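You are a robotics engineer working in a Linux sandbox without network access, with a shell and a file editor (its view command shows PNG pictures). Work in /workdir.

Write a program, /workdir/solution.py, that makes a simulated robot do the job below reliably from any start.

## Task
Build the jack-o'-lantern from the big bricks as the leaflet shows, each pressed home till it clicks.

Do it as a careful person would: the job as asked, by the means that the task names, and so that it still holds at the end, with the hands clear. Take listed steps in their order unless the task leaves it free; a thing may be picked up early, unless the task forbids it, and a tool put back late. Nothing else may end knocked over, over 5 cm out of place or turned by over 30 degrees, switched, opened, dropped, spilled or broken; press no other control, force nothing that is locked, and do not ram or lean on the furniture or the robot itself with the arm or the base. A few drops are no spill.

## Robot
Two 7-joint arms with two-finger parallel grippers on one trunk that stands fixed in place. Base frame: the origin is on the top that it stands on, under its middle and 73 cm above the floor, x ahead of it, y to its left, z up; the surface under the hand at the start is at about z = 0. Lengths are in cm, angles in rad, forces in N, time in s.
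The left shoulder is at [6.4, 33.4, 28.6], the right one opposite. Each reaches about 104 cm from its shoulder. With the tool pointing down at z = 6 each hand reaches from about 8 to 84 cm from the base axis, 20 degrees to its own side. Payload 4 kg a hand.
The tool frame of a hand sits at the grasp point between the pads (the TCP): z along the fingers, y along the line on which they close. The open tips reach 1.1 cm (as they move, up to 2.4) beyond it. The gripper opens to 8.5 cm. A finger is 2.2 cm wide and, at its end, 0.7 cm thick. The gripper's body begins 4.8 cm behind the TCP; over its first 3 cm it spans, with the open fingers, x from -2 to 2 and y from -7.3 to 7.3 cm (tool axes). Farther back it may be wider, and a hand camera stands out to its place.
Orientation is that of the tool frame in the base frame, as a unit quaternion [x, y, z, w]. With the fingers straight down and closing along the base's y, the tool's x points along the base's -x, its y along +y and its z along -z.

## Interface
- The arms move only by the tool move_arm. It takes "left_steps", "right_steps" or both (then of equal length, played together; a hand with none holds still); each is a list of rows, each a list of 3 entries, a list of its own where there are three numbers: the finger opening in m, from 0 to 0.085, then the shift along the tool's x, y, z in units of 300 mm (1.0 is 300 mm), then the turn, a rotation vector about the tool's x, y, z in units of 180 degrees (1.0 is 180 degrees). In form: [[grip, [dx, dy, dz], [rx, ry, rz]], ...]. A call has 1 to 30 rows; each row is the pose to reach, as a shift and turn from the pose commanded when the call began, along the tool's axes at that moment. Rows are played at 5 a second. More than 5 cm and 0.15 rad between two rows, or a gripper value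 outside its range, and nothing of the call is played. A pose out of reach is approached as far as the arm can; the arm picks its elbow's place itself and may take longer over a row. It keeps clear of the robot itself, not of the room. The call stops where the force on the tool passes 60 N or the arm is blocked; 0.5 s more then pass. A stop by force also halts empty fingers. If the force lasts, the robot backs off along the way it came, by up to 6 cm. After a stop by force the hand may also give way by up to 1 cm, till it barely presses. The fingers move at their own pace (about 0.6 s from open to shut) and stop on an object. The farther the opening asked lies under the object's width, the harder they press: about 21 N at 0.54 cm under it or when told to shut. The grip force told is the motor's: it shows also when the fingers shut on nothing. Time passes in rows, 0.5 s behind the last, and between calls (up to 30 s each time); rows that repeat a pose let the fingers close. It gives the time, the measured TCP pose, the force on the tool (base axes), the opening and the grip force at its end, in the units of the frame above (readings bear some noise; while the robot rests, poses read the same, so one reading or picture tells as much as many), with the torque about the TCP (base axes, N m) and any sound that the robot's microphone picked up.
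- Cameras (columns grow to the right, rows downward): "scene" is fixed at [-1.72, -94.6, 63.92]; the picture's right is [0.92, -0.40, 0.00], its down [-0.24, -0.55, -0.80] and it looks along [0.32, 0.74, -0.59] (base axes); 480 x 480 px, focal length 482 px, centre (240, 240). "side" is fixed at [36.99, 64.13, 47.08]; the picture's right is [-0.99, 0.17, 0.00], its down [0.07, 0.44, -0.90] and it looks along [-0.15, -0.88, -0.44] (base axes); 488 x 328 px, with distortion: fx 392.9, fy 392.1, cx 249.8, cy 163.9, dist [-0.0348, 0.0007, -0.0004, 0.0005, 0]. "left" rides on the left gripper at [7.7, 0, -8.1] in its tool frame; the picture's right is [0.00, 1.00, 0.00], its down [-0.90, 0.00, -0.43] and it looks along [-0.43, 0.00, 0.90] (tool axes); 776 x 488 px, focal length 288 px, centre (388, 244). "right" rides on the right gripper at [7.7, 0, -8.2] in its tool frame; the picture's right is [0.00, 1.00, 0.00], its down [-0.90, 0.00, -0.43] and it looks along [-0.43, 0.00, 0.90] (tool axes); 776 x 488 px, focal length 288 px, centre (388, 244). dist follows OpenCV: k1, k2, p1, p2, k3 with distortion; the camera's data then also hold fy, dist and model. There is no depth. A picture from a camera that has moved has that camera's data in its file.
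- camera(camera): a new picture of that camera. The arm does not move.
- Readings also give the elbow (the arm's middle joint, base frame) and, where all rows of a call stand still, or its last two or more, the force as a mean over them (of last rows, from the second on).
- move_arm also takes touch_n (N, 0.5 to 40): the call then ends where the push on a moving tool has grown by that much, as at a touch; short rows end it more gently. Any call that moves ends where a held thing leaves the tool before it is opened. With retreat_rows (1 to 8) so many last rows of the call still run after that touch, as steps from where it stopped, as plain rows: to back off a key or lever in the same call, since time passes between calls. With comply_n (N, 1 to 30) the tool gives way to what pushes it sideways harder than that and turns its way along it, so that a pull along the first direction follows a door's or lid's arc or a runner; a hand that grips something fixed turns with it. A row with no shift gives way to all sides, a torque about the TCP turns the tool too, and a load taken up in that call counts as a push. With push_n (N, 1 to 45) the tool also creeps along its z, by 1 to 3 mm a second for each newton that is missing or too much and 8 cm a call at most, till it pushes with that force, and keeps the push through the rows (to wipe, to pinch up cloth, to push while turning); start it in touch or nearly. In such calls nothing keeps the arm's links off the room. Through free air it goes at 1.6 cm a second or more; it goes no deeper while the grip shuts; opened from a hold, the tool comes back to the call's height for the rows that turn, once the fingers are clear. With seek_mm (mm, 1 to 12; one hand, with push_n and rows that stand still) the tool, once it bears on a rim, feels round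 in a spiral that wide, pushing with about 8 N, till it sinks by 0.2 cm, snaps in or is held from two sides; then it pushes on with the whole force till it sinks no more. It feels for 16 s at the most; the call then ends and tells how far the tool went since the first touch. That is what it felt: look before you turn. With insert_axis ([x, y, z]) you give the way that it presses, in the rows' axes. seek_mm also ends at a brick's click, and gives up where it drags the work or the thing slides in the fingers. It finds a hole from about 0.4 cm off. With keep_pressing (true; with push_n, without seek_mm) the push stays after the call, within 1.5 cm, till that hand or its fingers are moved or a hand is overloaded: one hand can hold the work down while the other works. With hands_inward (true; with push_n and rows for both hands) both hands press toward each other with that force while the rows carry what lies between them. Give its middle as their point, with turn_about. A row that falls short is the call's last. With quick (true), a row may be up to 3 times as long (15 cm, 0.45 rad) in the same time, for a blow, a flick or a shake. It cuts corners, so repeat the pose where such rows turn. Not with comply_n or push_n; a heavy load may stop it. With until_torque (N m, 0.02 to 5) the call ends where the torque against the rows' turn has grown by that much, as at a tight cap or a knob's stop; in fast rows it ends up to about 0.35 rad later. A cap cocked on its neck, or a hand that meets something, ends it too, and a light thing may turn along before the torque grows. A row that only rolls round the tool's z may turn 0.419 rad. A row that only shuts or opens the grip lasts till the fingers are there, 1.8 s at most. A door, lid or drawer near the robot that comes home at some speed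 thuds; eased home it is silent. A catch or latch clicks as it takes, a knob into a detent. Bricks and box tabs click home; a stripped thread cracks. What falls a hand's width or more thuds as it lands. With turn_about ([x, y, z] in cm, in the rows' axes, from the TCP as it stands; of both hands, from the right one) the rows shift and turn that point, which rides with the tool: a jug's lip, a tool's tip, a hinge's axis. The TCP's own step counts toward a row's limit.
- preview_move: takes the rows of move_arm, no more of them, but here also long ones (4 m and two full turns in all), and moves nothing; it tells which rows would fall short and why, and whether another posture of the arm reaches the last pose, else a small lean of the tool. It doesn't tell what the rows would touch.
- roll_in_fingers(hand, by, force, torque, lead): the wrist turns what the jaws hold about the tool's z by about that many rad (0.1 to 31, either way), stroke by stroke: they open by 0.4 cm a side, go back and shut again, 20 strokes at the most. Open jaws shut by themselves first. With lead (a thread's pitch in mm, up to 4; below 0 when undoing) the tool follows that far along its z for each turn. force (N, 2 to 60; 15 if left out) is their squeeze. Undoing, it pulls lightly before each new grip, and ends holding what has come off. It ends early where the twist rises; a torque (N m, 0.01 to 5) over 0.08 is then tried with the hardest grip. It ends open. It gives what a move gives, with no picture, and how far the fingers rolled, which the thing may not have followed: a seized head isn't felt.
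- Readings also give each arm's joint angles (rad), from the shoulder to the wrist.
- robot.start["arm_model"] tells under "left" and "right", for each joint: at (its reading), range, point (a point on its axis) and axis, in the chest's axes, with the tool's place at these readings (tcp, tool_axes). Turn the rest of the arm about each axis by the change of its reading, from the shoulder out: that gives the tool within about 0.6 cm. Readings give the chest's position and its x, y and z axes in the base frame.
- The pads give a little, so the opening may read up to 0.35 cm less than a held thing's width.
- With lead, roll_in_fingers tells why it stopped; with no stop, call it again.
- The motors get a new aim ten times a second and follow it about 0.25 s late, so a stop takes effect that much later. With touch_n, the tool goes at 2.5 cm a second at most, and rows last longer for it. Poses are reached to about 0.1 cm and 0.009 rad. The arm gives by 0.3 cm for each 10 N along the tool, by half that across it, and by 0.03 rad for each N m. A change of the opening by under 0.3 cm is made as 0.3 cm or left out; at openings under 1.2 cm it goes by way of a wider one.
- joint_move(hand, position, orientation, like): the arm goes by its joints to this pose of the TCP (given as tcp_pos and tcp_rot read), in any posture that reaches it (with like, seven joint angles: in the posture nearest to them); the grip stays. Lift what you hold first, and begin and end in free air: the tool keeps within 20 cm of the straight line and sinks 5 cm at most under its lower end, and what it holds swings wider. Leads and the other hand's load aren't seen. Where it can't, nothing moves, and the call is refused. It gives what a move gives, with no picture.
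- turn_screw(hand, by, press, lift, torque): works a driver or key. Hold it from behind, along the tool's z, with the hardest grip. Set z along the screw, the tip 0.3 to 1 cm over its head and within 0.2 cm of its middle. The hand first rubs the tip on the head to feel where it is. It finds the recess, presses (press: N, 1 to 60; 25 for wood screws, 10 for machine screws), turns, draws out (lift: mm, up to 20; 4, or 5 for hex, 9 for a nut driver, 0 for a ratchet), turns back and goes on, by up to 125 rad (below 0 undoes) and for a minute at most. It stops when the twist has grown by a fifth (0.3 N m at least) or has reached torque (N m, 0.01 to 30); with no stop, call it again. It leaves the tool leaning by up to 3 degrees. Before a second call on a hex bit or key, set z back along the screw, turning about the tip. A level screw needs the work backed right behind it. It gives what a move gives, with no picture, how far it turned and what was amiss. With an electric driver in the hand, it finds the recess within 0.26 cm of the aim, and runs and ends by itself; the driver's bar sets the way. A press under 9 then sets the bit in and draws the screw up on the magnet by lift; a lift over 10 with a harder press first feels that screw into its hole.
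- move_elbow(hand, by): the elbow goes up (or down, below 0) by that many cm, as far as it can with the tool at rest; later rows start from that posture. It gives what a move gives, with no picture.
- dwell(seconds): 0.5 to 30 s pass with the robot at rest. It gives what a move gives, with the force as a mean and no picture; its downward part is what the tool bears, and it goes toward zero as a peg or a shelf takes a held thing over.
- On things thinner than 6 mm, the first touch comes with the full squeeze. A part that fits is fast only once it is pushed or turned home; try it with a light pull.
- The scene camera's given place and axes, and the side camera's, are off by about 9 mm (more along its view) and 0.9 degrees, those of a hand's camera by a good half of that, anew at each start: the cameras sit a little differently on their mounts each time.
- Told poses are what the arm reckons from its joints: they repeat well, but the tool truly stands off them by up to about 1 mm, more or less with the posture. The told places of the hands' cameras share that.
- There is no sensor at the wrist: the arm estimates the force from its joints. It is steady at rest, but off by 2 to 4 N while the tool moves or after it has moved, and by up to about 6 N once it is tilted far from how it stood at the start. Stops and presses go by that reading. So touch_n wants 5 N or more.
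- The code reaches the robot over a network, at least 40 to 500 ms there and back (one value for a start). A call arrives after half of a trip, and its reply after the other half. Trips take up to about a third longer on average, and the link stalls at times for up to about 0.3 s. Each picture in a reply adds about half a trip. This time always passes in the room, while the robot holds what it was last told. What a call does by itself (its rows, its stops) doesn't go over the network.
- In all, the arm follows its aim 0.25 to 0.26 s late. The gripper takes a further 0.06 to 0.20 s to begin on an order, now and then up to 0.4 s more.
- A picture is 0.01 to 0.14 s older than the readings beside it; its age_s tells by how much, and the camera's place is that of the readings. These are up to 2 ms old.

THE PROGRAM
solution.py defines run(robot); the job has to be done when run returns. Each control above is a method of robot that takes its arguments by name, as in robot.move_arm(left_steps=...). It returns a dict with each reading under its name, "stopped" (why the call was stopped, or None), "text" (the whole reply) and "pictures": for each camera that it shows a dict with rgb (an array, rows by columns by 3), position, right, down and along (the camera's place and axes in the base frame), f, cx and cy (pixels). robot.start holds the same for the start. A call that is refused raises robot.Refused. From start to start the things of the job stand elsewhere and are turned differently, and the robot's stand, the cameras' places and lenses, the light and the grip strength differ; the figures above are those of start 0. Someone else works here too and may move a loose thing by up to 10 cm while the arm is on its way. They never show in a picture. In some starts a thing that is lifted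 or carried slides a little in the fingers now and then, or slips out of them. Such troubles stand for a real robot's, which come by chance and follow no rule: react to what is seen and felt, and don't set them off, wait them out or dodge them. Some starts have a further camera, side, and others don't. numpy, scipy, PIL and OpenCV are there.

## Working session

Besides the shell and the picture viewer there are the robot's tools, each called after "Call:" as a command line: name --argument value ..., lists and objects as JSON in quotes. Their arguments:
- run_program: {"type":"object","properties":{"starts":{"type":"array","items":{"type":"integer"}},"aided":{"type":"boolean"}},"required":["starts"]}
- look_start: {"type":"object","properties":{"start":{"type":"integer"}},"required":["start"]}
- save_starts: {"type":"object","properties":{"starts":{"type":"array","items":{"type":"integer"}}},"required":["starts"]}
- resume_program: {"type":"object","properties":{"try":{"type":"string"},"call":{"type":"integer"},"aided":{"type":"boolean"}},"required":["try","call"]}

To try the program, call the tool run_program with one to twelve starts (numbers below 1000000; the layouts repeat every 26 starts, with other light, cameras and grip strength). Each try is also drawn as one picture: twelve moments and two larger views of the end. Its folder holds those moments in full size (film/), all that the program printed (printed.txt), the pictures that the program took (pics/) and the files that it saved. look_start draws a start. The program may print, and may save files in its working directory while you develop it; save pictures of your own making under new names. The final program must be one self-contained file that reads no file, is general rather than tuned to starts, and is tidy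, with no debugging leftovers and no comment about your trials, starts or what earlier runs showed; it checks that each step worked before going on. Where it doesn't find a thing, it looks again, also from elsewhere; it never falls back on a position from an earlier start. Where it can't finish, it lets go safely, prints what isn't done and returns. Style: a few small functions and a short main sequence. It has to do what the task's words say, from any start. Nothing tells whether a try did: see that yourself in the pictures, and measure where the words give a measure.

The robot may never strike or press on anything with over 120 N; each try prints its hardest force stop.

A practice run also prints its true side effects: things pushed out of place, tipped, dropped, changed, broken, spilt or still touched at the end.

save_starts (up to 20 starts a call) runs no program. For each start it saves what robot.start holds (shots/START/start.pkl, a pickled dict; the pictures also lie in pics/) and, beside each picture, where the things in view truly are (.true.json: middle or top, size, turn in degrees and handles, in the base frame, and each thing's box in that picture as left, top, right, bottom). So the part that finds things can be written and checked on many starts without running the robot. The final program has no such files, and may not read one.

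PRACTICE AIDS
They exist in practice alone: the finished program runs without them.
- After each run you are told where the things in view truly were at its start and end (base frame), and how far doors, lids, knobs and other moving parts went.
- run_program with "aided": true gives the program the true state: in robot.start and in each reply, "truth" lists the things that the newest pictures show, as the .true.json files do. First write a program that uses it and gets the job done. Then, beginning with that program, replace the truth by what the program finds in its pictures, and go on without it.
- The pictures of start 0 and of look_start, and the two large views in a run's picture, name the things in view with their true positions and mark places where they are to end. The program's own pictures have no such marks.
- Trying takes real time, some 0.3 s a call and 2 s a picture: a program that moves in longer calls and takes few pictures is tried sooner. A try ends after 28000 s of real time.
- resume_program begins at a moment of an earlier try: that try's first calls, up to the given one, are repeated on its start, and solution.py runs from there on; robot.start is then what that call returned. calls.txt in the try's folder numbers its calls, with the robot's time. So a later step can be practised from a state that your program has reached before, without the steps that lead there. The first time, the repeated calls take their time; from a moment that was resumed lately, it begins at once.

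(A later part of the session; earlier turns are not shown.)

```bash
cd /workdir; cat src/d_room.py
```

```text
# ---------------------------------------------------------------- finding things

Sighting = namedtuple("Sighting", "body quality")
Guess = namedtuple("Guess", "score body odds leeway")
MAP_LEVEL, MAP_CELL = 1.5, 0.12
UPRIGHT, UPSIDE_DOWN, HALF_TURN = np.eye(4), DOWN, pose(turn=(0, 0, 180))
ON_END, ON_OTHER_END, ON_SIDE, ON_OTHER_SIDE = (pose(turn=t) for t in ((0, -90, 0), (0, 90, 0), (90, 0, 0), (-90, 0, 0)))


def find_mat(views):
    """The low and the high corner of the largest grey rectangle on the wooden table."""
    xs, ys = np.arange(6, 64, 0.25), np.arange(-90, 90, 0.25)
    cells = lattice(xs, ys, [MAT_TOP])
    votes, weights = np.full(len(cells), -0.001), np.full(len(cells), 0.01)
    for view in views:
        warm, light = view.warm, view.light
        use = np.flatnonzero(view.shows(cells))
        u, v = view.project(cells[use]).round().astype(int).T
        weight = (view.eye[2] / norm(cells[use] - view.eye, axis=1)) ** 6
        votes[use] += weight * np.select([(abs(warm - 0.1) > 0.25) | (light < -1), warm < 0.1], [-0.2, 1], -1.5)[v, u]
        weights[use] += weight
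    sums = np.cumsum((votes / weights).reshape(len(xs), -1), axis=0)
    best = (0,)
    for near, far in itertools.combinations(range(len(xs)), 2):
        along = np.cumsum(sums[far] - sums[near])
        gain = along - np.minimum.accumulate(along)
        end = gain.argmax()
        best = max(best, (gain[end], near, along[:end + 1].argmin(), far, end))
    if best[0] < 10000:
        raise Stuck("the mat was not found")
    return np.array([(xs[best[1]], ys[best[2]]), (xs[best[3]], ys[best[4]])]) + [[-0.15], [0.4]]


def silhouette(view, body):
    return cv2.convexHull(view.project(moved(body.pose, body.shape.outline)).astype(np.float32))[:, 0]


def painted(size, polygon, grow=0):
    mask = cv2.fillConvexPoly(np.zeros(size, np.uint8), (polygon * 8).round().astype(np.int32), 1, shift=3)
    return cv2.dilate(mask, np.ones((2 * grow + 1,) * 2)) > 0


def largest_blob(mask):
    _, labels, stats, _ = cv2.connectedComponentsWithStats(mask.astype(np.uint8))
    return labels == stats[1:, cv2.CC_STAT_AREA].argmax() + 1


def rests(shape):
    """The different faces that a part can lie on, each in its different quarter turns."""
    faces = [UPRIGHT, UPSIDE_DOWN, ON_END, ON_SIDE, ON_OTHER_SIDE][:1 if shape is BASE else {4: 3, 2: 4, 1: 5}[shape.turns]]
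    return [pose(turn=(0, 0, yaw)) @ face for face in faces
            for yaw in range(0, 360 // shape.turns if abs(face[2, 2]) > 0.5 else 360, 90)]


def resting(shape, turn, xy, level):
    """The part in this orientation with its middle over xy and its lowest point at this level."""
    low = moved(turn, shape.outline - shape.middle)[:, 2].min()
    return Body(shape, pose((*xy, level - low)) @ turn @ pose(-shape.middle))


def best_cover(view, votes, origin, shape, rest, level, slant):
    """Turns and shifts a resting part until its silhouette covers the most votes on a map of the level MAP_LEVEL."""
    start = origin + np.array(votes.shape[::-1]) * MAP_CELL / 2
    best = 0, None
    for yaw in np.arange(0, 90, min(11.25, 30 / norm(shape.half))):
        body = resting(shape, slant @ pose(turn=(0, 0, yaw)) @ rest, start, level)
        outline = view.on_level(silhouette(view, body), MAP_LEVEL)[:, :2] / MAP_CELL
        corner = outline.min(0)
        size = np.ceil(outline.max(0) - corner).astype(int)[::-1] + 1
        if (size <= votes.shape).all():
            stencil = painted(size, outline - corner).astype(np.float32)
            _, cover, _, place = cv2.minMaxLoc(cv2.matchTemplate(votes, stencil, cv2.TM_CCORR))
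            if cover > best[0]:
                best = cover, Body(shape, pose((*(origin + (place - corner) * MAP_CELL), 0)) @ body.pose)
    return best


def hole_votes(view, body):
    """Counts the part's stud holes that show as dark spots, less those that don't."""
    shape, at = body
    if not shape.studs or shape.colour == "black" or moved(inv(at), view.eye)[2] < 0.4 * norm(view.eye - at[:3, 3]):
        return 0
    studs = np.array(shape.studs)
    studs = studs[view.shows(moved(at, studs))]
    spots = studs[:, None] + 0.42 * np.vstack([np.zeros(3), AROUND])
    light = np.log(view.sample(view.project(moved(at, spots))).sum(2)) if len(studs) else np.zeros((0, 2))
    return np.clip((light[:, 1:].mean(1) - light[:, 0]) / 0.25 - 1, -1, 1).sum()


def likeliest(body, view):
    """The part itself, or else a look-alike of its colour whose edges and stud holes match the picture better."""
    def match(shape, at):
        result = fit([Body(shape, np.eye(4))], at, [view], (0.1, 0.1, 0.1, 1, 1, 1))
        return result.found - result.missing + 4 * hole_votes(view, Body(shape, result.pose)) + 8 * near(at, body.pose, 0.01, 1)

    rivals = [body]
    for shape in (shape for shape in KINDS if shape.colour == body.shape.colour):
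        for quarter in range(4 // shape.turns):
            spare = (shape.half[::-1] if quarter % 2 else shape.half) - body.shape.half
            rivals += [Body(shape, body.pose @ pose((end * spare[0], 0, 0), (0, 0, 90 * quarter)))
                       for end in (-1, 1) if abs(spare[1]) < 0.1]
    return max(rivals, key=lambda rival: match(*rival))


def leeway_on_ground(body, leaning):
    """How far a resting part's pose may be off, in its own axes."""
    height, tilt = (0.5, 3) if body.shape is BASE else (0.12, 4) if leaning else (0.05, 0.3)
    axes = np.abs(body.pose[:3, :3].T).round()
    return np.concatenate([axes @ (1, 1, height), axes @ (tilt, tilt, 15)]).clip(0.05)


def overlap(a, b):
    """Whether two sightings contradict each other."""
    if BASE in (a.shape, b.shape):
        return a.shape is b.shape
    return any((abs(moved(inv(one.pose), middle_of(other)) - one.shape.middle) < one.shape.extent + 0.55).all()
               for one, other in ((a, b), (b, a)))


class Room:
    """What is known of the mat, the loose parts, the base plate and what has been built on it."""

    def __init__(self, views, posts):
        self.mat = (_, low), (far, high) = find_mat(views)
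        self.sightings, self.built = [], []
        self.bearing = np.array([0, -1, 0])
        leaflet = np.array([(0, -22, 0), (12, 22, 32)]), pose((far + 0.5, (low + high) / 2, 0), (0, 20, 0))
        bracket = np.array([(-8, -3.5, 7), (8.2, 3.5, 50)]), np.eye(4)
        self.fixtures = [leaflet, bracket] + [(np.array([(-5, -2.1, 0), (5, 2.1, 45)]), pose((*post, 0), (0, 0, yaw)))
                                              for post in posts for yaw in (0, 45, 90, 135)]
        self.leaflet = moved(leaflet[1], lattice([0], np.arange(-22, 23), np.arange(30)))
        rings = [(*(post + (6.5 if post.any() else 5) * np.array([np.cos(t), np.sin(t)])), z)
                 for post in posts for t in np.arange(24) * np.pi / 12 for z in range(45)]
        self.posts = np.vstack([rings, lattice([8.2], np.arange(-3, 4), np.arange(7, 13))])

    def parts(self, *shapes):
        return [body for body, _ in self.sightings if body.shape in (shapes or KINDS)]

    def site(self):
        return next((body.pose for body in self.parts(BASE)), None)

    def knows(self, shape):
        return any(body.shape is shape and quality > 0 for body, quality in self.sightings)

    def group(self, shape=BASE):
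        return [Body(shape, np.eye(4)), *(self.built if shape is BASE else [])]

    def structure(self):
        return [] if self.site() is None else placed(self.group(), self.site())

    def forget(self, body):
        self.sightings = [old for old in self.sightings if not overlap(old.body, body)]

    def note(self, body, quality):
        """Takes a sighting over unless a much better one contradicts it."""
        if all(quality > 0.7 * old.quality for old in self.sightings if overlap(old.body, body)):
            self.forget(body)
            self.sightings.append(Sighting(body, quality))
            if body.shape is BASE:
                self.bearing = body.pose[:3, 0]

    def set_site(self, site, quality=np.inf):
        self.forget(Body(BASE, site))
        self.note(Body(BASE, site), quality)

    def inside_mat(self, xy):
        """How far points are inside the mat's edge; negative outside."""
        return np.minimum(xy - self.mat[0], self.mat[1] - xy).min(-1)

    def above_ground(self, points):
        return points[..., 2] - np.where(self.inside_mat(points[..., :2]) > -0.15, MAT_TOP, 0)

    def plausible(self, body):
        """Whether a part could rest like this: not sunk into the mat, not hanging in the air, not part of the plate."""
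        outline, middle = moved(body.pose, body.shape.outline), middle_of(body)
        if body.shape is LEAF and self.over_plate(middle[:2]):
            return False
        sunk = np.minimum(self.inside_mat(outline[:, :2]), MAT_TOP - outline[:, 2]).max() > 0.35
        return body.shape is BASE or not sunk and (outline[:, 2].min() < 0.5 or self.inside_mat(middle[:2]) > -0.5)

    def over_plate(self, xy):
        return any((abs(moved(inv(at), np.append(xy, 1))[:2]) < BASE.half).all() for _, at in self.parts(BASE))

    def supports(self, xy, shape):
        """The level and the slant of each way in which a part may be supported there."""
        depth, radius = self.inside_mat(xy), norm(shape.half)
        out = [(level, UPRIGHT) for level, may in ((MAT_TOP, depth > -1.5), (0, depth < 0)) if may]
        if -radius - 1 < depth < 1.5:
            edge = np.concatenate([xy - self.mat[0], self.mat[1] - xy]).argmin()
            axis = np.array([(0, -1, 0), (1, 0, 0), (0, 1, 0), (-1, 0, 0)][edge])
            out += [(0, pose(turn=axis * slope / radius)) for slope in (32, 52)]
        if shape is not BASE and self.over_plate(xy):
            out.append((MAT_TOP + PLATE + STUD_HEIGHT, UPRIGHT))
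        return out

    def judged(self, view):
        """The pixels that show the table near the mat, from steeply enough above."""
        rows, cols = view.rgb.shape[:2]
        grid = np.stack(np.meshgrid(np.arange(2, cols, 4), np.arange(2, rows, 4)), -1)
        points = view.on_level(grid.reshape(-1, 2), MAT_TOP)
        good = (self.inside_mat(points[:, :2]) > -16) & (norm(points - view.eye, axis=1) < 1.7 * view.eye[2])
        good[good] = view.shows(points[good], 0, [(box_planes(box), at) for box, at in self.fixtures])
        small = good.reshape(grid.shape[:2]).astype(np.uint8)
        return cv2.resize(small, (cols, rows), interpolation=cv2.INTER_NEAREST) > 0

    def guesses(self, view, votes, blob, shapes):
        """The kinds of part and ways of resting whose silhouettes explain a blob best."""
        spots = view.on_level(np.argwhere(blob)[:, ::-1], MAP_LEVEL)[:, :2]
        low, high = spots.min(0) - 1.5, spots.max(0) + 1.5
        xs, ys = np.meshgrid(*(np.arange(a, b, MAP_CELL) for a, b in zip(low, high)))
        pixels = view.project(np.dstack([xs, ys, np.full_like(xs, MAP_LEVEL)])).astype(np.float32)
        vote_map, out = cv2.remap(votes, pixels, None, cv2.INTER_LINEAR), []
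        for shape in shapes:
            for (level, slant), rest in itertools.product(self.supports((low + high) / 2, shape), rests(shape)):
                cover, body = best_cover(view, vote_map, low, shape, rest, level, slant)
                odds = (1 if rest[2, 2] > 0.5 else 0.85) * (1 if slant is UPRIGHT else 0.95)
                if body:
                    out.append(Guess(cover * odds, body, odds, leeway_on_ground(body, slant is not UPRIGHT)))
        return sorted(out, key=lambda guess: -guess.score)[:14]

    def identify(self, view, votes, blob, shapes):
        """The part that explains a blob best, with the share of its edges that were found."""
        best = 0, None, 0
        for _, (shape, at), odds, leeway in self.guesses(view, votes, blob, shapes):
            scale = view.scale_at(at[:3, 3])
            if shape is BASE and at[:3, 0] @ self.bearing < 0:
                at = at @ HALF_TURN
            result = fit(self.group(shape), at, [view], leeway)
            body = Body(shape, result.pose)
            cover = votes[painted(votes.shape, silhouette(view, body))].sum() / scale ** 2
            score = odds * (cover + 0.04 * (result.found - result.missing) + hole_votes(view, body))
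            if score > best[0] and self.plausible(body):
                best = score, body, result.share
        return best[1:]

    def sight(self, view, mask, usable, kinds, focus=None, covered=False):
        """Explains the blobs of one colour, largest first: yields each part with the quality of its sighting."""
        seen, whole = usable.copy(), mask
        while (mask & usable).any():
            blob = largest_blob(mask & usable)
            if blob.sum() < 2.5 * (view.f / view.eye[2]) ** 2:
                return
            if focus is not None and norm(view.on_level(np.argwhere(blob)[:, ::-1], MAP_LEVEL) - focus, axis=1).min() > 11:
                mask = mask & ~blob
                continue
            colour = "brown" if np.median(view.warm[blob]) > 0.33 else "black"
            shapes = [shape for shape in kinds if shape.colour == colour] or kinds
            body, share = self.identify(view, (usable * (2 * mask - 1 + (covered & ~mask))).astype(np.float32), blob, shapes)
            if body:
                outline = silhouette(view, body)
                wider = outline + 0.35 * (outline - outline.mean(0))
                patch, surround = painted(mask.shape, outline, 2), painted(mask.shape, wider)
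                shown = min(1, (surround & seen).sum() / cv2.contourArea(wider))
                fringe = (whole & surround & ~patch).sum() / (1 + (surround & ~patch).sum())
                if DEBUG is not None: DEBUG.append((body,share,shown,fringe,np.median(view.warm[blob]),hole_votes(view,body))) #dbg
                if share > 0.55 and shown > (0.5 if body.shape is BASE else 0.92) and fringe < 0.4:
                    yield body, view.scale_at(body.pose[:3, 3]) * share * shown ** 4 * (1 - 2 * fringe)
                if fringe < 0.4 and (patch & blob).any():
                    blob, whole = patch, whole & ~patch
                    usable &= ~(patch & (body.shape is not BASE))
            mask = mask & ~blob

    def recognise(self, view, body):
        """Notes a part again if its edges are where they were, whatever glare has done to its colour."""
        result = fit(self.group(body.shape), body.pose, [view], leeway_on_ground(body, 3 < lean_of(body.pose) % 90 < 87))
        if result.share > 0.65 and result.found > 20 and not any(overlap(body, old.body) for old in self.sightings):
            self.note(Body(body.shape, result.pose), view.scale_at(body.pose[:3, 3]) * result.share / 2)

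    def update(self, view, focus=None, shapes=(BASE, *KINDS)):
        """Finds the parts in a picture, and forgets those that are plainly no longer where they were."""
        usable, masks = self.judged(view), view.colour_masks()
        bricks = np.any(list(masks.values()), axis=0)
        for colours, mask in masks.items():
            kinds = [shape for shape in shapes if shape.colour in colours]
            if not kinds:
                continue
            for body in self.parts(*kinds):
                patch = painted(mask.shape, silhouette(view, body)) & usable
                in_view = patch.sum() > 0.7 * cv2.contourArea(silhouette(view, body))
                if body.shape is not BASE and in_view and mask[patch].mean() < 0.15:
                    self.forget(body)
                    self.recognise(view, body)
            for body, quality in self.sight(view, mask, usable, kinds, focus, bricks & (BASE in kinds and bool(self.built))):
                self.note(body, quality)
            for body in self.structure()[1:]:
                usable &= ~painted(mask.shape, silhouette(view, body), 4)


def camera_mount(room, views):
    """How the camera truly sits on the hand, from pictures of the base plate that were taken from different sides."""
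    sights = [(view, plate.pose) for view in views
              for plate, _ in room.sight(view, view.colour_masks()["green",], room.judged(view), [BASE])]
    if len(sights) < 3:
        return None
    corners = BASE.outline[:8]
    level = MAT_TOP if np.median([lean_of(plate) for _, plate in sights]) < 2.5 else 0

    def errors(x):
        mount, true = pose(x[:3], x[3:6]), moved(sights[0][1] @ pose(x[6:9], x[9:]), corners)
        offsets = [view.project(moved(view.pose @ inv(view.told @ mount), true)) - view.project(moved(plate, corners))
                   for view, plate in sights]
        return np.concatenate([np.ravel(offsets), x[:6] / 0.5, [(true[:, 2].min() - level) / 0.02]])

    solution = least_squares(errors, np.zeros(12), loss="soft_l1")
    log('mount', solution.x[:6].round(2), len(sights), 'rms', solution.fun[:-7].std().round(2), 'level', solution.fun[-1].round(1)) #dbg
    return pose(solution.x[:3], solution.x[3:6])
DEBUG=None #dbg
```

```bash
cd /workdir; cat src/e_plan.py
```

```text
# ---------------------------------------------------------------- planning

Plan = namedtuple("Plan", "cost arm part tcp width hold goal")
Obstacles = namedtuple("Obstacles", "loose solid")
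DRAG_OPENING = 2.5
SLANTS = (0, 15, -15, 30, -30, 40, -40, 50, -50, 60, -60)


def obstacles(room, apart=None, later=()):
    """Points on the loose parts, which may be brushed, and on everything that may not."""
    loose = [body for body in room.parts() if body is not apart]
    structure = room.structure() + placed(later, room.site())
    return Obstacles(edge_points(loose), np.vstack([edge_points(structure), room.leaflet, room.posts]))


def pose_cost(arm, room, tcp, openings, things):
    """How awkward it is to come in to this pose along the tool's axis; infinite if it can't be done."""
    cost = max(arm.strain(tcp), arm.strain(backed(tcp, APPROACH)))
    for opening in openings if cost < np.inf else ():
        boxes = hand_boxes(opening)
        corners = moved(tcp, box_corners(boxes))
        loose = gaps(tcp, boxes, things.loose)
        solid = np.minimum(gaps(tcp, boxes, things.solid), gaps(backed(tcp, APPROACH), boxes, things.solid))
        if (room.above_ground(corners).min(1) < MARGINS / 2).any() or (solid < MARGINS).any() or (loose < 0.05).any():
            return np.inf
        off_end = np.maximum(room.mat[0, 1] - corners[..., 1], corners[..., 1] - room.mat[1, 1])[corners[..., 2] < 13]
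        cost += (0.6 - loose).clip(0).max() * 2 + (2 - solid[2:]).clip(0).max() / 4 + off_end.max(initial=3) / 10 - 0.3
    return cost


def travel_cost(arm, tcp):
    away = twist_of(inv(arm.tcp) @ tcp)
    return norm(away[:3]) / 150 + norm(away[3:]) / 600 + 0.15 * min(1, norm(away[:3]) / 10 + norm(away[3:]) / 30)


def building_holds(seat):
    """Tool poses, in the part's frame, that leave the fingers clear of the neighbours and press over the support."""
    shape, outward = seat.shape, np.sign(seat.pose[0, 3] * seat.pose[0, 0])
    best = {ORANGE_1: 0.5, ORANGE_2: -0.35, SLOPE: -0.25}.get(shape, 0) * outward
    slides = [0, -0.8, 0.8] if shape.half[0] > 2 else [0]
    height = (0.65 if shape.height == BRICK else 0.1) + tip_depth(2 * shape.half[1])
    return [(abs(slide), tool_at((best + slide, 0, height), yaw)) for slide in slides for yaw in (0, 180)]


def seat_holds(arms, room, site, seat):
    """The arms and holds with which a seat can be reached, with their costs."""
    things = Obstacles(np.empty((0, 3)), np.vstack([room.leaflet, room.posts]))
    for arm, (cost, hold) in itertools.product(arms, building_holds(seat)):
        cost += pose_cost(arm, room, site @ seat.pose @ hold, [2 * seat.shape.half[1] + SPARE], things)
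        if cost < np.inf:
            yield cost, arm, hold


def building_plans(room, part, holds, later=()):
    """The ways to take a part straight from where it lies to a seat that is reached with these holds."""
    things, width = obstacles(room, part, later), 2 * part.shape.half[1]
    for (cost, arm, hold), turn in itertools.product(holds, np.arange(0, 360, 360 / part.shape.turns)):
        tcp = part.pose @ pose(turn=(0, 0, turn)) @ hold
        if lean_of(part.pose) < 30:
            cost += pose_cost(arm, room, tcp, [width + SPARE, width], things) + travel_cost(arm, tcp)
            if cost < np.inf:
                yield Plan(cost, arm, part, tcp, width, inv(hold), None)


def next_holds(arms, room, shape):
    """The holds for the next seat of this kind; all of them as long as that seat is out of reach."""
    seat = next(seat for seat in SEATS[len(room.built):] + SEATS if seat.shape is shape)
    return list(seat_holds(arms, room, room.site(), seat)) or [(cost, arm, hold) for arm in arms
                                                               for cost, hold in building_holds(seat)]


def flips_needed(shape, T):
    """How many quarter turns in the fingers it takes to stand a part upright."""
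    x, y, z = T[2, :3]
    return 0 if z > 0.7 else 2 if z < -0.7 or shape is SLOPE and abs(y) > 0.7 else 1


def off_ground(room, tcp, width):
    """The pose, raised as far as the fingertips need."""
    tips = moved(tcp, box_corners(hand_boxes(width)[:2]))
    return raised(tcp, max(0, 0.13 - room.above_ground(tips).min()))


def ways_down(part, hold):
    """The faces on which a held part can be put down without getting farther from upright, the best first."""
    ways = [(flips_needed(part.shape, rest), rest) for rest in (UPRIGHT, ON_END, ON_OTHER_END, ON_SIDE, ON_OTHER_SIDE, UPSIDE_DOWN)
            if (rest @ inv(hold))[2, 2] < -0.48 and abs((rest @ inv(hold))[2, 1]) < 0.3]
    return sorted((way for way in ways if way[0] <= flips_needed(part.shape, part.pose)), key=lambda way: way[0])


def moving_grips(arms, room, part, flips):
    """Grips at any slant on a part that lies in any way, after which it can be left so many flips from upright."""
    shape, at = part
    things, inside = obstacles(room, part), moved(at, shape.middle + shape.extent * lattice(*[np.linspace(-0.9, 0.9, 9)] * 3))
    for axis, sign, pitch, slide in itertools.product((1, 2) if shape is SLOPE else (1, 0, 2), (1, -1), SLANTS, (0, 0.7, -0.7)):
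        across, studs = sign * at[:3, axis], STUD_HEIGHT * (axis == 2 and bool(shape.studs))
        width = 2 * shape.extent[axis] + studs
        middle = moved(at, shape.middle + (-0.4 * (shape is SLOPE), 0, studs / 2))
        level = tool_at(middle, heading(across) + 90) @ pose(turn=(-np.degrees(np.arcsin(across[2].clip(-1, 1))), 0, 0))
        aligned = backed(level @ pose((slide, 0, 0), (0, pitch, 0)), tip_depth(width) - 0.35)
        if abs(across[2]) > 0.5 or flips not in dict(ways_down(part, inv(aligned) @ at)):
            continue
        aligned = off_ground(room, aligned, width)
        local = moved(inv(aligned), inside)
        area = ((abs(local[:, 0]) < 1.1) & (local[:, 2] < tip_depth(width))).mean() * 8 * shape.extent.prod() / width
        for arm, roll in itertools.product(arms, (0, 15, -15)) if area > 0.25 else ():
            tcp = off_ground(room, aligned @ pose((0, 0, 2), (roll, 0, 0)) @ pose((0, 0, -2)), width)
            cost = (pitch / 60) ** 2 + abs(roll) / 15 + abs(slide) / 7 + 0.3 / area + width / 10 + (axis == 2)
            cost += pose_cost(arm, room, tcp, [width + SPARE, width], things) + travel_cost(arm, tcp)
            if cost < np.inf:
                yield Plan(cost, arm, part, tcp, width, inv(aligned) @ at, None)


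def free_spots(room, part, keep_clear=()):
    """Places on the mat with room for the fingers round a part, the nearest and roomiest first."""
    (near_edge, low), (far_edge, high) = room.mat
    spots = lattice(np.arange(near_edge + 4, far_edge - 6, 2), np.arange(low + 5, high - 5, 2))
    round_site = moved(room.site(), lattice(np.arange(-11, 12), np.arange(-7, 8), [0]))
    taken = np.vstack([obstacles(room, part).loose, round_site, *keep_clear])
    space = cKDTree(taken[:, :2]).query(spots)[0] - norm(part.shape.half)
    cost = norm(spots - middle_of(part)[:2], axis=1) / 30 + (4 - space).clip(0) / 2
    return [spots[k] for k in np.argsort(cost) if space[k] > 1.5]


def handy(arms, room, part, holds):
    """Whether a part that lay like this could be built in, or else be turned toward upright."""
    flips = flips_needed(part.shape, part.pose)
    return any(moving_grips(arms, room, part, flips - 1) if flips else building_plans(room, part, holds))


def setting_down(arms, room, plan, flips, spots, holds):
    """The plan with a goal that leaves its part in a handy place, so many flips from upright; None if there is none."""
    arm, part, things = plan.arm, plan.part, obstacles(room, plan.part)
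    spots = [xy for xy in spots if norm(xy - arm.shoulder[:2]) < 75
             and any(32 < norm(xy - builder.shoulder[:2]) < 64 for _, builder, _ in holds)]
    for xy, rest in itertools.product(spots[:60], [rest for left, rest in ways_down(part, plan.hold) if left == flips]):
        bodies = [resting(part.shape, pose(turn=(0, 0, yaw)) @ rest, xy, MAT_TOP) for yaw in range(0, 360, 30)]
        goals = [off_ground(room, body.pose @ inv(plan.hold), plan.width) for body in bodies]
        for goal in sorted(goals, key=lambda T: arm.strain(T) + travel_cost(arm, T))[:6]:
            cost = pose_cost(arm, room, goal, [plan.width + SPARE], things)
            if cost < 1 and handy(arms, room, Body(part.shape, goal @ plan.hold), holds):
                return plan._replace(cost=plan.cost + cost, goal=goal)
    return None


def moving_plan(arms, room, part, keep_clear=()):
    """A good way to take a part and put it down somewhere better; None if there is none."""
    spots, holds = free_spots(room, part, keep_clear), next_holds(arms, room, part.shape)
    for flips in range(flips_needed(part.shape, part.pose) + 1):
        grips = sorted(moving_grips(arms, room, part, flips), key=lambda plan: plan.cost)[:25]
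        plans = filter(None, (setting_down(arms, room, plan, flips, spots, holds) for plan in grips))
        best = min(itertools.islice(plans, 3), key=lambda plan: plan.cost, default=None)
        if best:
            return best
    return None


def levelled(site):
    return pose((*site[:2, 3], MAT_TOP), (0, 0, heading(site[:3, 0])))


def good_site(arms, room, site, margin):
    """Whether the plate lies flat, bears a push on the whole wall, and has all seats in easy reach."""
    footprint = moved(site, lattice((-6.4, 6.4), (-1.6, 1.6), [0]))
    if lean_of(site) > 2 or room.inside_mat(footprint[:, :2]).min() < 0.5 + 5 * margin:
        return False
    return all(any(cost < 1.3 - margin for cost, _, _ in seat_holds(arms, room, site, seat)) for seat in SEATS)


def swept(site, shift):
    """Points on the ground that the plate passes over."""
    area = moved(site, lattice(np.linspace(-8, 8, 17), np.linspace(-4.8, 4.8, 11), [0]))
    return np.vstack([area + shift * share for share in np.linspace(0.2, 1, 5)])


def lying_on(room, area):
    tree = cKDTree(area[:, :2])
    return [part for part in room.parts() if tree.query(edge_points([part])[:, :2])[0].min() < 0.8]


def plate_shift(arms, room):
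    """The shortest way to a good site that crosses the fewest parts."""
    site = levelled(room.site())
    shifts = [shift for shift in lattice(np.arange(-20, 21, 2.0), np.arange(-20, 21, 2.0), [0])
              if room.inside_mat(moved(pose(shift) @ site, BASE.outline)[:, :2]).min() > 0.5]
    for shift in sorted(shifts, key=lambda shift: norm(shift) + 5 * len(lying_on(room, swept(site, shift)))):
        if good_site(arms, room, pose(shift) @ site, 0.6):
            return shift
    raise Stuck("there is no place to build")


def dragging_plans(arms, room, shift):
    """Ways to set two fingertips between the plate's studs, where it lies over the mat, and to draw it along."""
    things, site = Obstacles(obstacles(room).loose, np.vstack([room.leaflet, room.posts])), room.site()
    for arm, spot, yaw, pitch in itertools.product(arms, lattice(np.arange(-4, 5), np.arange(-2, 3)) * PITCH,
                                                   range(0, 360, 90), (0, 25, -25, 40, -40)):
        tips = site @ tool_at((*spot, PLATE + 1.1 * abs(np.sin(np.radians(pitch)))), yaw)
        under = moved(tips, lattice([0], (-PITCH, PITCH), [0]))
        depth = room.inside_mat(under[:, :2]).min()
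        if depth < -1 or (abs(moved(inv(site), under)[:, :2]) > BASE.half - 1).any():
            continue
        tcp = backed(tool_at(tips[:3, 3], heading(tips[:3, 0])) @ pose(turn=(0, pitch, 0)), tip_depth(DRAG_OPENING))
        cost = (pitch / 40) ** 2 + max(0, 2 - depth) + norm(spot) / 8
        cost += sum(pose_cost(arm, room, raised(pose(shift * share) @ tcp, 0.3), [DRAG_OPENING], things) for share in (0, 1))
        if cost < np.inf:
            yield Plan(cost, arm, None, tcp, DRAG_OPENING, None, pose(shift) @ tcp)


def viewpoints(arm, room, point, distances):
    """Tool poses from which the camera has the point in the open part of its picture."""
    things = obstacles(room)
    for yaw, pitch, roll, distance in itertools.product(range(0, 360, 30), (0, -20, 20, -40), (0, -20, 20), distances):
        tcp = tool_at(point, yaw) @ pose(turn=(roll, pitch, 0)) @ pose((-3.5, 0, -distance))
        if arm.strain(tcp) < 0.6 and gaps(tcp, hand_boxes(WIDE), np.vstack(things)).min() > 3:
            eye = moved(tcp, np.array([7.7, 0, -8]))
            if eye[2] - point[2] > 0.75 * norm(eye - point):
                yield tcp


def most_different(poses, first, count):
    chosen = [first]
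    for _ in range(min(count, len(poses))):
        chosen.append(max(poses, key=lambda T: min(norm(twist_of(inv(other) @ T) * (2, 2, 2, 1, 1, 0.5)) for other in chosen)))
    return chosen[1:]


def route(arm, room, goal):
    """A path to the goal that is raised wherever the hand, or what it holds, would come near anything."""
    things, boxes = obstacles(room), arm.boxes()
    points = np.vstack([things.loose, edge_points(room.structure()), room.leaflet])
    top = edge_points(room.structure())[:, 2].max()

    def lift_for(tcp):
        floor = max(4, top + 0.5) if norm(tcp[:2, 3] - room.site()[:2, 3]) < 20 else 4
        for lift in np.arange(0, 30):
            at = raised(tcp, lift)
            if gaps(at, boxes, points).min() > 1.5 and moved(at, box_corners(boxes))[..., 2].min() > floor:
                return lift
        return 0

    path = arm.sweep(goal)
    lifts = [lift_for(tcp) for tcp in path]
    lifts = [max(lifts[max(0, k - 1):k + 2]) for k in range(len(path))]
    return [raised(tcp, lift) for tcp, lift in zip(path, lifts)] + [goal]
```

```bash
cd /workdir; cat src/f_job.py
```

```text
# ---------------------------------------------------------------- the job

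NUDGES = [(0, 0), (-0.06, 0), (0.06, 0), (0, 0.06), (0, -0.06), (-0.12, 0), (0.12, 0), (0, 0)]


class Job:
    def __init__(self, robot):
        self.arms = [Arm(robot, side) for side in ("left", "right")]
        self.active = self.arms[0]
        self.room = None

    # Moving and looking

    def move(self, arm, goal):
        self.active = arm
        arm.follow(route(arm, self.room, goal) if self.room else arm.sweep(goal))

    def park(self, arm):
        goal = tool_at((20, 68 * arm.sign, 28), 60 * arm.sign)
        if norm(arm.tcp[:3, 3] - goal[:3, 3]) > 3:
            self.move(arm, goal)

    def go(self, arm, goal):
        """Takes one hand to a pose, with the other one out of its way."""
        self.park(self.arms[arm.side == "left"])
        self.move(arm, goal)

    def overview(self, x):
        for arm, y in itertools.product(self.arms, (64, 50, 36, 22, 8)):
            self.go(arm, tool_at((x, y * arm.sign, 24), 90 * arm.sign))
            yield arm, arm.look()

    def views_of(self, arm, point, count):
        """Pictures of a point from sides that differ as much as possible."""
        places = most_different(list(viewpoints(arm, self.room, point, (13, 20))), arm.tcp, count)
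        for tcp in sorted(places, key=lambda T: wrapped(yaw_and_tilt(T)[0] - heading(arm.span(T)))):
            arm.grip = arm.grip if arm.load else WIDE
            self.go(arm, tcp)
            yield arm.look()

    def look_at(self, point, count):
        arm = min(self.arms, key=lambda arm: (not arm.load, abs(norm(point[:2] - arm.shoulder[:2]) - 40)))
        for view in self.views_of(arm, np.append(point[:2], MAT_TOP), count):
            self.room.update(view)

    def search(self, shape):
        """Looks over the table, patch by patch, until a part of this kind is found."""
        (near_edge, low), (far_edge, high) = self.room.mat
        patches = lattice(np.linspace(near_edge - 6, far_edge - 4, 3), np.linspace(low, high, 6))
        for patch in sorted(patches, key=lambda patch: norm(patch - self.active.tcp[:2, 3])):
            self.look_at(patch, 2)
            if self.room.knows(shape):
                return
        raise Stuck(f"no {shape.name} was found")

    def find_site(self):
        self.room.set_site(self.room.site(), 0)
        self.look_at(self.room.site()[:3, 3], 2)
        if not self.room.knows(BASE):
            self.search(BASE)

    def calibrate(self, arm):
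        views = list(self.views_of(arm, self.room.site()[:3, 3], 6))
        for _ in range(2):
            mount = camera_mount(self.room, views)
            if mount is not None:
                arm.mount = mount
            for view in views:
                view.remount(arm.mount)
        return views

    def get_ready(self):
        """Finds the mat and the base plate, calibrates the cameras on the plate, then finds the parts."""
        for arm in self.arms:
            arm.follow([raised(arm.tcp, 34 - arm.tcp[2, 3])])
            arm.follow(arm.sweep(tool_at((26, 60 * arm.sign, 34), 60 * arm.sign)))
        pictures = []
        for x in (32, 38, 27):
            pictures += self.overview(x)
            views = [view for _, view in pictures]
            room = Room(views, self.arms[0].posts)
            for view in views:
                room.update(view, shapes=[BASE])
            if room.knows(BASE):
                break
        else:
            raise Stuck("the base plate was not found")
        self.room = room
        close_views = [view for arm in self.arms[::-1] for view in self.calibrate(arm)]
        for arm, view in pictures:
            view.remount(arm.mount)
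        self.room = Room(views, self.arms[0].posts)
        self.room.set_site(room.site(), 0)
        for view in views + close_views:
            self.room.update(view)
        log('found', [f"{b.shape.name} {middle_of(b).round(1)} {lean_of(b.pose):.0f}" for b, _ in self.room.sightings], self.room.mat.ravel()) #dbg

    # Taking and putting down

    def fetch(self, choose):
        """Takes a part by the chosen plan once a close look has confirmed that plan. Without a plan it does nothing."""
        plan = choose()
        for _ in range(8):
            if plan is None:
                return None
            arm = plan.arm
            arm.grip = plan.width + SPARE
            self.go(arm, backed(plan.tcp, APPROACH))
            view = arm.look()
            self.room.forget(plan.part)
            self.room.update(view, middle_of(plan.part))
            self.room.recognise(view, plan.part)
            if not any(overlap(part, plan.part) for part in self.room.parts()):
                raise Blocked(f"the {plan.part.shape.name} is no longer where it was")
            seen, plan = plan, choose()
            if plan and plan.arm is arm and plan.width == seen.width and near(plan.tcp, seen.tcp, 1.5, 20):
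                self.take(plan)
                return plan
        raise Blocked("no way to take a part was confirmed")

    def take(self, plan):
        arm = plan.arm
        log('take', plan.part.shape.name, middle_of(plan.part).round(1), arm.side, 'move' if plan.goal is not None else '', f'tilt {180 - lean_of(plan.tcp):.0f} lean {lean_of(plan.part.pose):.0f} cost {plan.cost:.1f}') #dbg
        arm.follow([backed(plan.tcp, 3.5)])
        if arm.feel(plan.tcp, 8) or not near(arm.tcp, plan.tcp, 0.3, 2):
            arm.barred.append(plan.tcp)
            raise Blocked("a finger touched something")
        arm.jaws(plan.width - SQUEEZE)
        self.room.forget(plan.part)
        if abs(arm.opening - plan.width) > 0.4:
            raise Blocked(f"the jaws did not close on the {plan.part.shape.name}")
        arm.load = Body(plan.part.shape, plan.hold)
        arm.follow([raised(arm.tcp, 3)], 1.5)
        view = arm.look()
        if plan.goal is None:
            shape, at = likeliest(Body(plan.part.shape, arm.tcp @ arm.load.pose), view)
            arm.load = Body(shape, inv(arm.tcp) @ at)
            if shape is not plan.part.shape or not near(plan.hold, arm.load.pose, 0.5, 6):
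                raise Blocked(f"the hand does not hold a {plan.part.shape.name} as planned")

    def let_go(self, arm):
        arm.jaws(arm.opening + 0.9)
        arm.load = None
        arm.follow([backed(arm.tcp, 4)], 1.5)

    def set_down(self, arm, place):
        """Lowers the held part to this pose, or until it touches, and leaves it there."""
        self.go(arm, raised(place @ inv(arm.load.pose), 2.5))
        arm.look()
        touched = arm.feel(raised(off_ground(self.room, place @ inv(arm.load.pose), arm.opening), -0.05))
        log('  set down', (arm.tcp @ arm.load.pose)[:3, 3].round(2), round(lean_of(place)), touched) #dbg
        self.room.note(Body(arm.load.shape, place), 1)
        self.let_go(arm)

    def put_away(self, arm):
        room, (shape, hold) = self.room, arm.load
        plan = Plan(0, arm, Body(shape, arm.tcp @ hold), arm.tcp, arm.opening, hold, None)
        for flips in range(3):
            found = setting_down(self.arms, room, plan, flips, free_spots(room, plan.part), next_holds(self.arms, room, shape))
            if found:
                return self.set_down(arm, found.goal @ hold)
        raise Stuck(f"there is no room to put the {shape.name} down")

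    def moving_plan(self, parts, keep_clear=()):
        nearest = sorted(parts, key=lambda part: norm(middle_of(part) - self.active.tcp[:3, 3]))
        return next(filter(None, (moving_plan(self.arms, self.room, part, keep_clear) for part in nearest)), None)

    def clear(self, in_the_way, keep_clear=()):
        """Moves away those of the parts in the way that can be taken."""
        for _ in range(len(in_the_way()) + 2):
            plan = self.fetch(lambda: self.moving_plan(in_the_way(), keep_clear))
            if plan is None:
                return
            self.set_down(plan.arm, plan.goal @ plan.hold)

    # The site

    def drag_plate(self, shift):
        for share in (1, 0.6, 0.3):
            plan = min(dragging_plans(self.arms, self.room, shift * share), key=lambda plan: plan.cost, default=None)
            if plan:
                break
        else:
            raise Stuck("the base plate is out of reach")
        arm = plan.arm
        log('drag', shift, share, arm.side, plan.tcp[:3, 3].round(1), f'tilt {180 - lean_of(plan.tcp):.0f} cost {plan.cost:.1f}') #dbg
        arm.grip = plan.width
        self.go(arm, backed(plan.tcp, APPROACH))
        arm.follow([raised(plan.tcp, 1.5)])
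        if not arm.feel(raised(plan.tcp, -1)) or arm.tcp[2, 3] < plan.tcp[2, 3] - 0.45:
            self.room.set_site(self.room.site(), 0)
            raise Blocked("the fingertips missed the base plate")
        log('  touch', arm.tcp[:3, 3].round(2), arm.force) #dbg
        start = raised(arm.tcp, -0.3)
        arm.play(arm.steps([start, pose(shift * share) @ start], 1.2)[:30])
        log('  dragged', arm.tcp[:3, 3].round(2), arm.force) #dbg
        arm.follow([raised(arm.tcp, 5)], 1.5)
        self.room.set_site(pose(shift * share) @ levelled(self.room.site()))
        self.find_site()

    def crowding(self):
        """The parts near the site that the hand could not take from beside the finished wall."""
        room = self.room
        return [part for part in room.parts() if norm(middle_of(part) - room.site()[:3, 3]) < 15
                and not any(building_plans(room, part, next_holds(self.arms, room, part.shape),
                                           SEATS[:max(k for k, seat in enumerate(SEATS) if seat.shape is part.shape)]))]

    def prepare_site(self):
        room = self.room
        for _ in range(5):
            log('site', room.site()[:3, 3].round(1), round(heading(room.site()[:3, 0])), round(lean_of(room.site()), 1)) #dbg
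            if good_site(self.arms, room, room.site(), 0):
                return self.clear(self.crowding)
            shift = plate_shift(self.arms, room)
            area = swept(room.site(), shift)
            self.clear(lambda: lying_on(room, area), [area])
            self.drag_plate(shift)
        raise Stuck("the base plate could not be brought to a good place")

    # Building

    def plan_for(self, seat):
        """The best plan toward filling a seat: with a part as it lies, else by moving it, else by moving its neighbours."""
        room = self.room
        parts, holds = room.parts(seat.shape), list(seat_holds(self.arms, room, room.site(), seat))
        plans = [plan for part in parts for plan in building_plans(room, part, holds)]
        if plans:
            return min(plans, key=lambda plan: plan.cost)
        around = [middle_of(part) + radius * AROUND for part in parts for radius in (3, 6)]
        return self.moving_plan(parts) or parts and self.moving_plan(lying_on(room, np.vstack(around)), around) or None

    def line_up(self, plan, seat):
        """Finds the held part and the structure in one picture; returns the tool pose that would seat the part.

        None means that the structure does not stand on the mat where it stood.
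        """
        arm, room, view = plan.arm, self.room, plan.arm.look()
        guesses = [levelled(room.site()) @ pose(PITCH * way) for way in (np.zeros(3), *AROUND[::2])]
        best = max((fit(room.group(), guess, [view], (1, 1, 0.15, 0.4, 0.4, 5)) for guess in guesses),
                   key=lambda result: result.found - result.missing)
        log('  site', twist_of(inv(levelled(room.site())) @ best.pose).round(2), round(best.share, 2), best.found) #dbg
        if best.share < 0.6 or best.pose[2, 3] > MAT_TOP + 0.2:
            return None
        if not arm.sure or not near(plan.hold, arm.load.pose, 0.5, 6):
            raise Blocked(f"the {seat.shape.name} has slid in the fingers")
        room.set_site(best.pose)
        return best.pose @ seat.pose @ inv(arm.load.pose)

    def bring(self, plan, seat):
        """Carries the part to just over its seat, coming down a little away from its neighbours."""
        arm, room = plan.arm, self.room
        self.go(arm, raised(room.site() @ seat.pose @ inv(plan.hold), 3.6))
        beside = [other.pose[0, 3] for other in room.built if other.pose[2, 3] == seat.pose[2, 3]]
        away = pose(0.2 * room.site()[:3, 0] * (np.sign(seat.pose[0, 3] - beside[0]) if beside else 0))
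        goal = self.line_up(plan, seat)
        if goal is not None:
            arm.follow([away @ raised(goal, 3)])
            if arm.feel(away @ raised(goal, 0.8)):
                raise Blocked("something is in the way over the seat")
            goal = self.line_up(plan, seat)
        if goal is None:
            room.set_site(room.site(), 0)
            raise Blocked("the structure is not where it was")
        return goal

    def sink(self, plan, seat, goal):
        """Pushes the part onto the studs; where it rests on their tops, lifts it and tries a little to one side."""
        arm = plan.arm
        for nudge in NUDGES:
            goal = goal @ pose((*nudge, 0))
            arm.play([raised(goal, height) for height in (0.65, 0.65, 0.54, 0.43, 0.43, 0.32, 0.32, 0.21, 0.1)])
            log('  down', nudge, twist_of(inv(goal) @ arm.tcp).round(2), round(arm.force, 1), arm.clicked) #dbg
            for force in (11, 17) if studs_under(seat) > 2 else (11,):
                if not arm.clicked and abs(arm.tcp[2, 3] - goal[2, 3]) < 0.6:
                    arm.push(force)
                    log('  push', force, twist_of(inv(goal) @ arm.tcp).round(2), round(arm.force, 1), arm.clicked) #dbg
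            if arm.clicked:
                return
            low = arm.tcp
            if low[2, 3] < goal[2, 3] - 0.6:
                self.room.set_site(self.room.site(), 0)
                raise Blocked(f"the {seat.shape.name} met no studs")
            arm.follow([raised(goal, 0.8)], 0.3)
            goal = self.line_up(plan, seat)
            if goal is None:  # The structure has come along, so the part grips its studs.
                log('  came along') #dbg
                return arm.follow([low], 0.2)
        raise Blocked(f"the {seat.shape.name} did not go onto the studs")

    def press(self, plan, seat):
        """Presses on the part with the fingertips, harder and harder, until it clicks."""
        arm, home = plan.arm, self.room.site() @ seat.pose
        top = home @ inv(plan.hold)
        top[2, 3] = moved(home, seat.shape.outline)[:, 2].max() + tip_depth(0.9)
        arm.jaws(0.9)
        arm.feel(raised(top, 0.1))
        for force in np.linspace(8, min(45, 8 * studs_under(seat)), 5)[[1, 2, 3, 4, 4]]:
            if not arm.clicked and arm.tcp[2, 3] > top[2, 3] - 0.3:
                arm.push(force)
                log('  press', force, twist_of(inv(top) @ arm.tcp).round(2), round(arm.force, 1), arm.clicked) #dbg
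        arm.follow([raised(top, 3)], 1.5)

    def add(self, seat):
        for _ in range(12):
            plan = self.fetch(lambda: self.plan_for(seat))
            if plan is None:
                self.search(seat.shape)
            elif plan.goal is not None:
                self.set_down(plan.arm, plan.goal @ plan.hold)
            else:
                break
        else:
            raise Stuck(f"no {seat.shape.name} could be taken")
        arm = plan.arm
        goal = self.bring(plan, seat)
        arm.clicked = False
        self.sink(plan, seat, goal)
        self.let_go(arm)
        if not arm.clicked:
            self.press(plan, seat)
        if not arm.clicked:
            raise Blocked(f"the {seat.shape.name} did not click")
        self.room.built.append(seat)
        log('BUILT', len(self.room.built)) #dbg

    # Trouble

    def back_off(self):
        """Frees the hand that was last at work."""
        arm = self.active
        if arm.load and arm.lost_load():
            arm.load = None
        if not arm.load:
            arm.jaws(arm.opening + 0.9)
        arm.play(arm.steps([raised(backed(arm.tcp, 3), 2)], 1.5))

    def insist(self, step, *arguments):
        """Tries a step; after a mishap, looks at the place anew, empties the hand and tries again."""
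        trouble = None
        for arm in self.arms:
            arm.barred = []
        for _ in range(8):
            try:
                if trouble:
                    spot = self.active.tcp[:3, 3]
                    self.back_off()
                    self.look_at(spot, 2)
                    if not self.room.knows(BASE):
                        self.find_site()
                    for arm in self.arms:
                        if arm.load:
                            self.put_away(arm)
                return step(*arguments)
            except Blocked as blocked:
                trouble = blocked
                log('TROUBLE', trouble, self.active.tcp[:3, 3].round(1)) #dbg
        raise Stuck(trouble)

    def withdraw(self):
        """Leaves both hands empty and clear of the work."""
        with contextlib.suppress(Blocked, Stuck):
            self.back_off()
            if self.active.load:
                self.put_away(self.active)
        for arm in self.arms:
            with contextlib.suppress(Blocked):
                self.park(arm)


def run(robot):
    job = Job(robot)
    try:
        job.get_ready()
        job.insist(job.prepare_site)
        for seat in SEATS:
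            job.insist(job.add, seat)
        print("Done: all parts are in place and have clicked home.")
    except (Blocked, Stuck) as trouble:
        left = SEATS[len(job.room.built) if job.room else 0:]
        print(f"Not done, as {trouble}. Still to be built: {', '.join(seat.shape.name for seat in left)}.")
    job.withdraw()
```

```bash
cd /workdir; cat dbg.py ol.py mk.sh sm.sh st.py; ls runs
```

```text
# ---- dev only
import pickle, os, glob
np.set_printoptions(suppress=True, linewidth=200)
SH = {s.name: s for s in [BASE, *KINDS]}
CALLS = [0]; JOB = []; STATES = {}; CLOCK = [0]
LOG = open('log.txt', 'w', buffering=1)
def log(*a): print(f'[{CALLS[0]}]', *a, file=LOG)
def state(job):
    r = job.room
    return dict(arms=[(a.mount, a.grip, a.load and (a.load.shape.name, a.load.pose), a.tcp, a.opening) for a in job.arms],
                room=r and (r.mat, [(b.shape.name, b.pose, q) for b, q in r.sightings], len(r.built), r.bearing))
def restore(job, st):
    global find_mat
    for a, (m, g, l, tcp, op) in zip(job.arms, st['arms']):
        a.mount, a.grip, a.load, a.tcp, a.opening = m, g, l and Body(SH[l[0]], l[1]), tcp, op
    if st['room']:
        mat, S, n, bearing = st['room']
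        old = find_mat; find_mat = lambda v: mat; job.room = Room([], job.arms[0].posts); find_mat = old
        job.room.sightings = [Sighting(Body(SH[k], P), q) for k, P, q in S]; job.room.built = SEATS[:n]; job.room.bearing = bearing
class Spy:
    def __init__(s, robot): s.r = robot; s.start = robot.start; s.Refused = robot.Refused
    def __getattr__(s, name):
        def call(**k):
            if JOB:
                with open('states.pkl', 'ab') as f: pickle.dump((CALLS[0], name, state(JOB[-1])), f)
            CALLS[0] += 1
            r = getattr(s.r, name)(**k)
            if r.get('stopped') and not k.get('touch_n'): log('STOPPED', r['stopped'])
            for l in r['text'].split('\n'):
                if l.startswith('heard') and l != 'heard: click': log('HEARD', l)
            return r
        return call
def states(run):
    out = {}
    with open(f'/workdir/runs/{run}/states.pkl', 'rb') as f:
        try:
            while True:
                n, name, st = pickle.load(f); st['next'] = name; out[n] = st
        except EOFError: return out
_init = Job.__init__
def init(self, robot):
    _init(self, robot); JOB.append(self)
Job.__init__ = init
_run = run
def run(robot):
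    try: _run(Spy(robot))
    finally:
        with open('states.pkl', 'ab') as f: pickle.dump((99999, 'end', state(JOB[-1])), f)
def resume(robot, name, call):
    robot = Spy(robot); start = robot.start
    robot.start = {**pickle.load(open('/workdir/shots/0/start.pkl', 'rb')), **start}
    job = Job(robot); restore(job, states(name)[call]); CALLS[0] = call
    for a in job.arms: a.read(start); a.aim = a.tcp
    return job
# offline: from ol import *; job = load('026_start112', 441)
import os, time
os.chdir('/workdir/tmp')
exec(open('/workdir/solution.py').read())
def log(*a): print(*a)
class Fake:
    start = pickle.load(open('/workdir/shots/0/start.pkl', 'rb'))
def load(name, call):
    job = Job(Fake); st = states(name); call = min(call, max(st)); restore(job, st[call])
    for a in job.arms: a.aim = a.tcp; a.wrist_roll = wrapped(yaw_and_tilt(a.tcp)[0] - heading(a.span(a.tcp)))
    return job
def show(p):
    if p is None: return print(None)
    print(p.part and p.part.shape.name, p.arm.side, f'cost {p.cost:.2f} width {p.width:.1f} tcp', p.tcp[:3,3].round(1), f'tilt {180-lean_of(p.tcp):.0f}',
          '' if p.goal is None else f'-> {p.goal[:3,3].round(1)} tilt {180-lean_of(p.goal):.0f}' + ('' if p.hold is None else f' lean {lean_of(p.goal @ p.hold):.0f}'))
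import json
from PIL import Image
def cam_calls(name):
    """call number -> picture path"""
    calls = [int(l.split()[0]) for l in open(f'/workdir/runs/{name}/calls.txt') if l.split()[-1] == 'camera']
    pics = sorted(glob.glob(f'/workdir/runs/{name}/pics/*.png'), key=lambda p: int(os.path.basename(p).split('_')[0]))
    pics = [p for p in pics if not os.path.basename(p).startswith('000_')]
    assert len(calls) == len(pics), (len(calls), len(pics))
    return dict(zip(calls, pics))
def picture(path):
    d = json.load(open(path[:-4] + '.json')); d['rgb'] = np.array(Image.open(path).convert('RGB')); return d
def view_at(name, call):
    """(job before the picture, arm, view)"""
    job = load(name, call - 1); path = cam_calls(name)[call]
    arm = job.arms['right' in os.path.basename(path)]
    view = View(picture(path), arm.mount, [(box_planes(box), arm.tcp) for box in hand_boxes(arm.opening)[:-2]])
    view.raw = picture(path)['rgb']
    return job, arm, view
def crop(view, point, size=3.2, out=300, bodies=()):
    c = view.project(np.array(point, float)); r = size * view.scale_at(np.array(point, float)); k = out / (2 * r)
    M = np.array([[k, 0, out / 2 - k * c[0]], [0, k, out / 2 - k * c[1]]])
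    im = cv2.warpAffine(getattr(view, "raw", view.rgb.astype(np.uint8)), M, (out, out), flags=cv2.INTER_CUBIC)
    for b in bodies:
        P = edge_points([b]); P = P[view.shows(P, solids=[(b.shape.planes, b.pose)])]
        for p in (view.project(P) - c) * k + out / 2: cv2.circle(im, tuple(p.round().astype(int)), 1, (0, 255, 255), -1)
    return im
def sheet(ims, cols, path):
    while len(ims) % cols: ims.append(np.zeros_like(ims[0]))
    Image.fromarray(np.vstack([np.hstack(ims[i:i + cols]) for i in range(0, len(ims), cols)])).save(path)
#!/bin/bash
cd /workdir && cat src/[a-f]_*.py dbg.py $1 > solution.py && python -c "import ast;ast.parse(open('solution.py').read())" && wc -l solution.py
#!/bin/bash
# short view of logs: only the unusual lines
for d in $(ls -d /workdir/runs/$1*); do echo == $(basename $d) built $(grep -c BUILT $d/log.txt) calls $(wc -l < $d/calls.txt) retries $(grep 'down (' $d/log.txt | grep -vc 'down (0, 0)');
grep 'TROUBLE\|HEARD\|\] drag\|short\|search' $d/log.txt | cut -c1-${2:-130}; done
import sys,re,glob
import numpy as np
for d in sorted(sum([glob.glob(f'runs/{a}*') for a in sys.argv[1:]],[])):
    rows=[]; cur=None
    for l in open(d+'/log.txt'):
        m=re.search(r'take (.*?) \[.*\] (left|right)',l)
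        if m: cur=dict(name=m[1],arm=m[2],tries=[],home=None)
        m=re.search(r'down \((.*?)\) \[(.*?)\]',l)
        if m and cur: cur['tries'].append((eval(m[1]),np.fromstring(m[2],sep=' ')[:3]))
        m=re.search(r'push \S+ \[(.*?)\] (\S+) True',l)
        if m and cur: cur['home']=np.fromstring(m[1],sep=' ')[2]
        if 'BUILT' in l: rows.append(cur)
    print(d)
    for arm in ('left','right'):
        print(' ',arm,' '.join(f"{r['name'].split()[0][:2]}{r['name'].split()[1][-1]}:{len(r['tries'])}/{'-' if r['home'] is None else r['home']}" for r in rows if r['arm']==arm))
003_start0
004_start14
004_start3
005_start0
006_start0
007_start0
008_start0
008_start13
008_start14
008_start15
008_start20
008_start22
008_start3
008_start8
009_start0
009_start13
009_start22
009_start3
010_start0
011_start0
012_start0
013_start0
014_start0
015_start0
016_start0
017_start0
018_start0
019_start0
020_start0
021_start0
021_start13
021_start14
021_start3
022_start0
023_start0
024_start0
025_start0
026_start107
026_start112
026_start117
026_start118
027_start0
028_start0
029_start107
029_start117
029_start118
029_start124
030_start131
030_start132
030_start134
030_start135
030_start136
030_start137
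```

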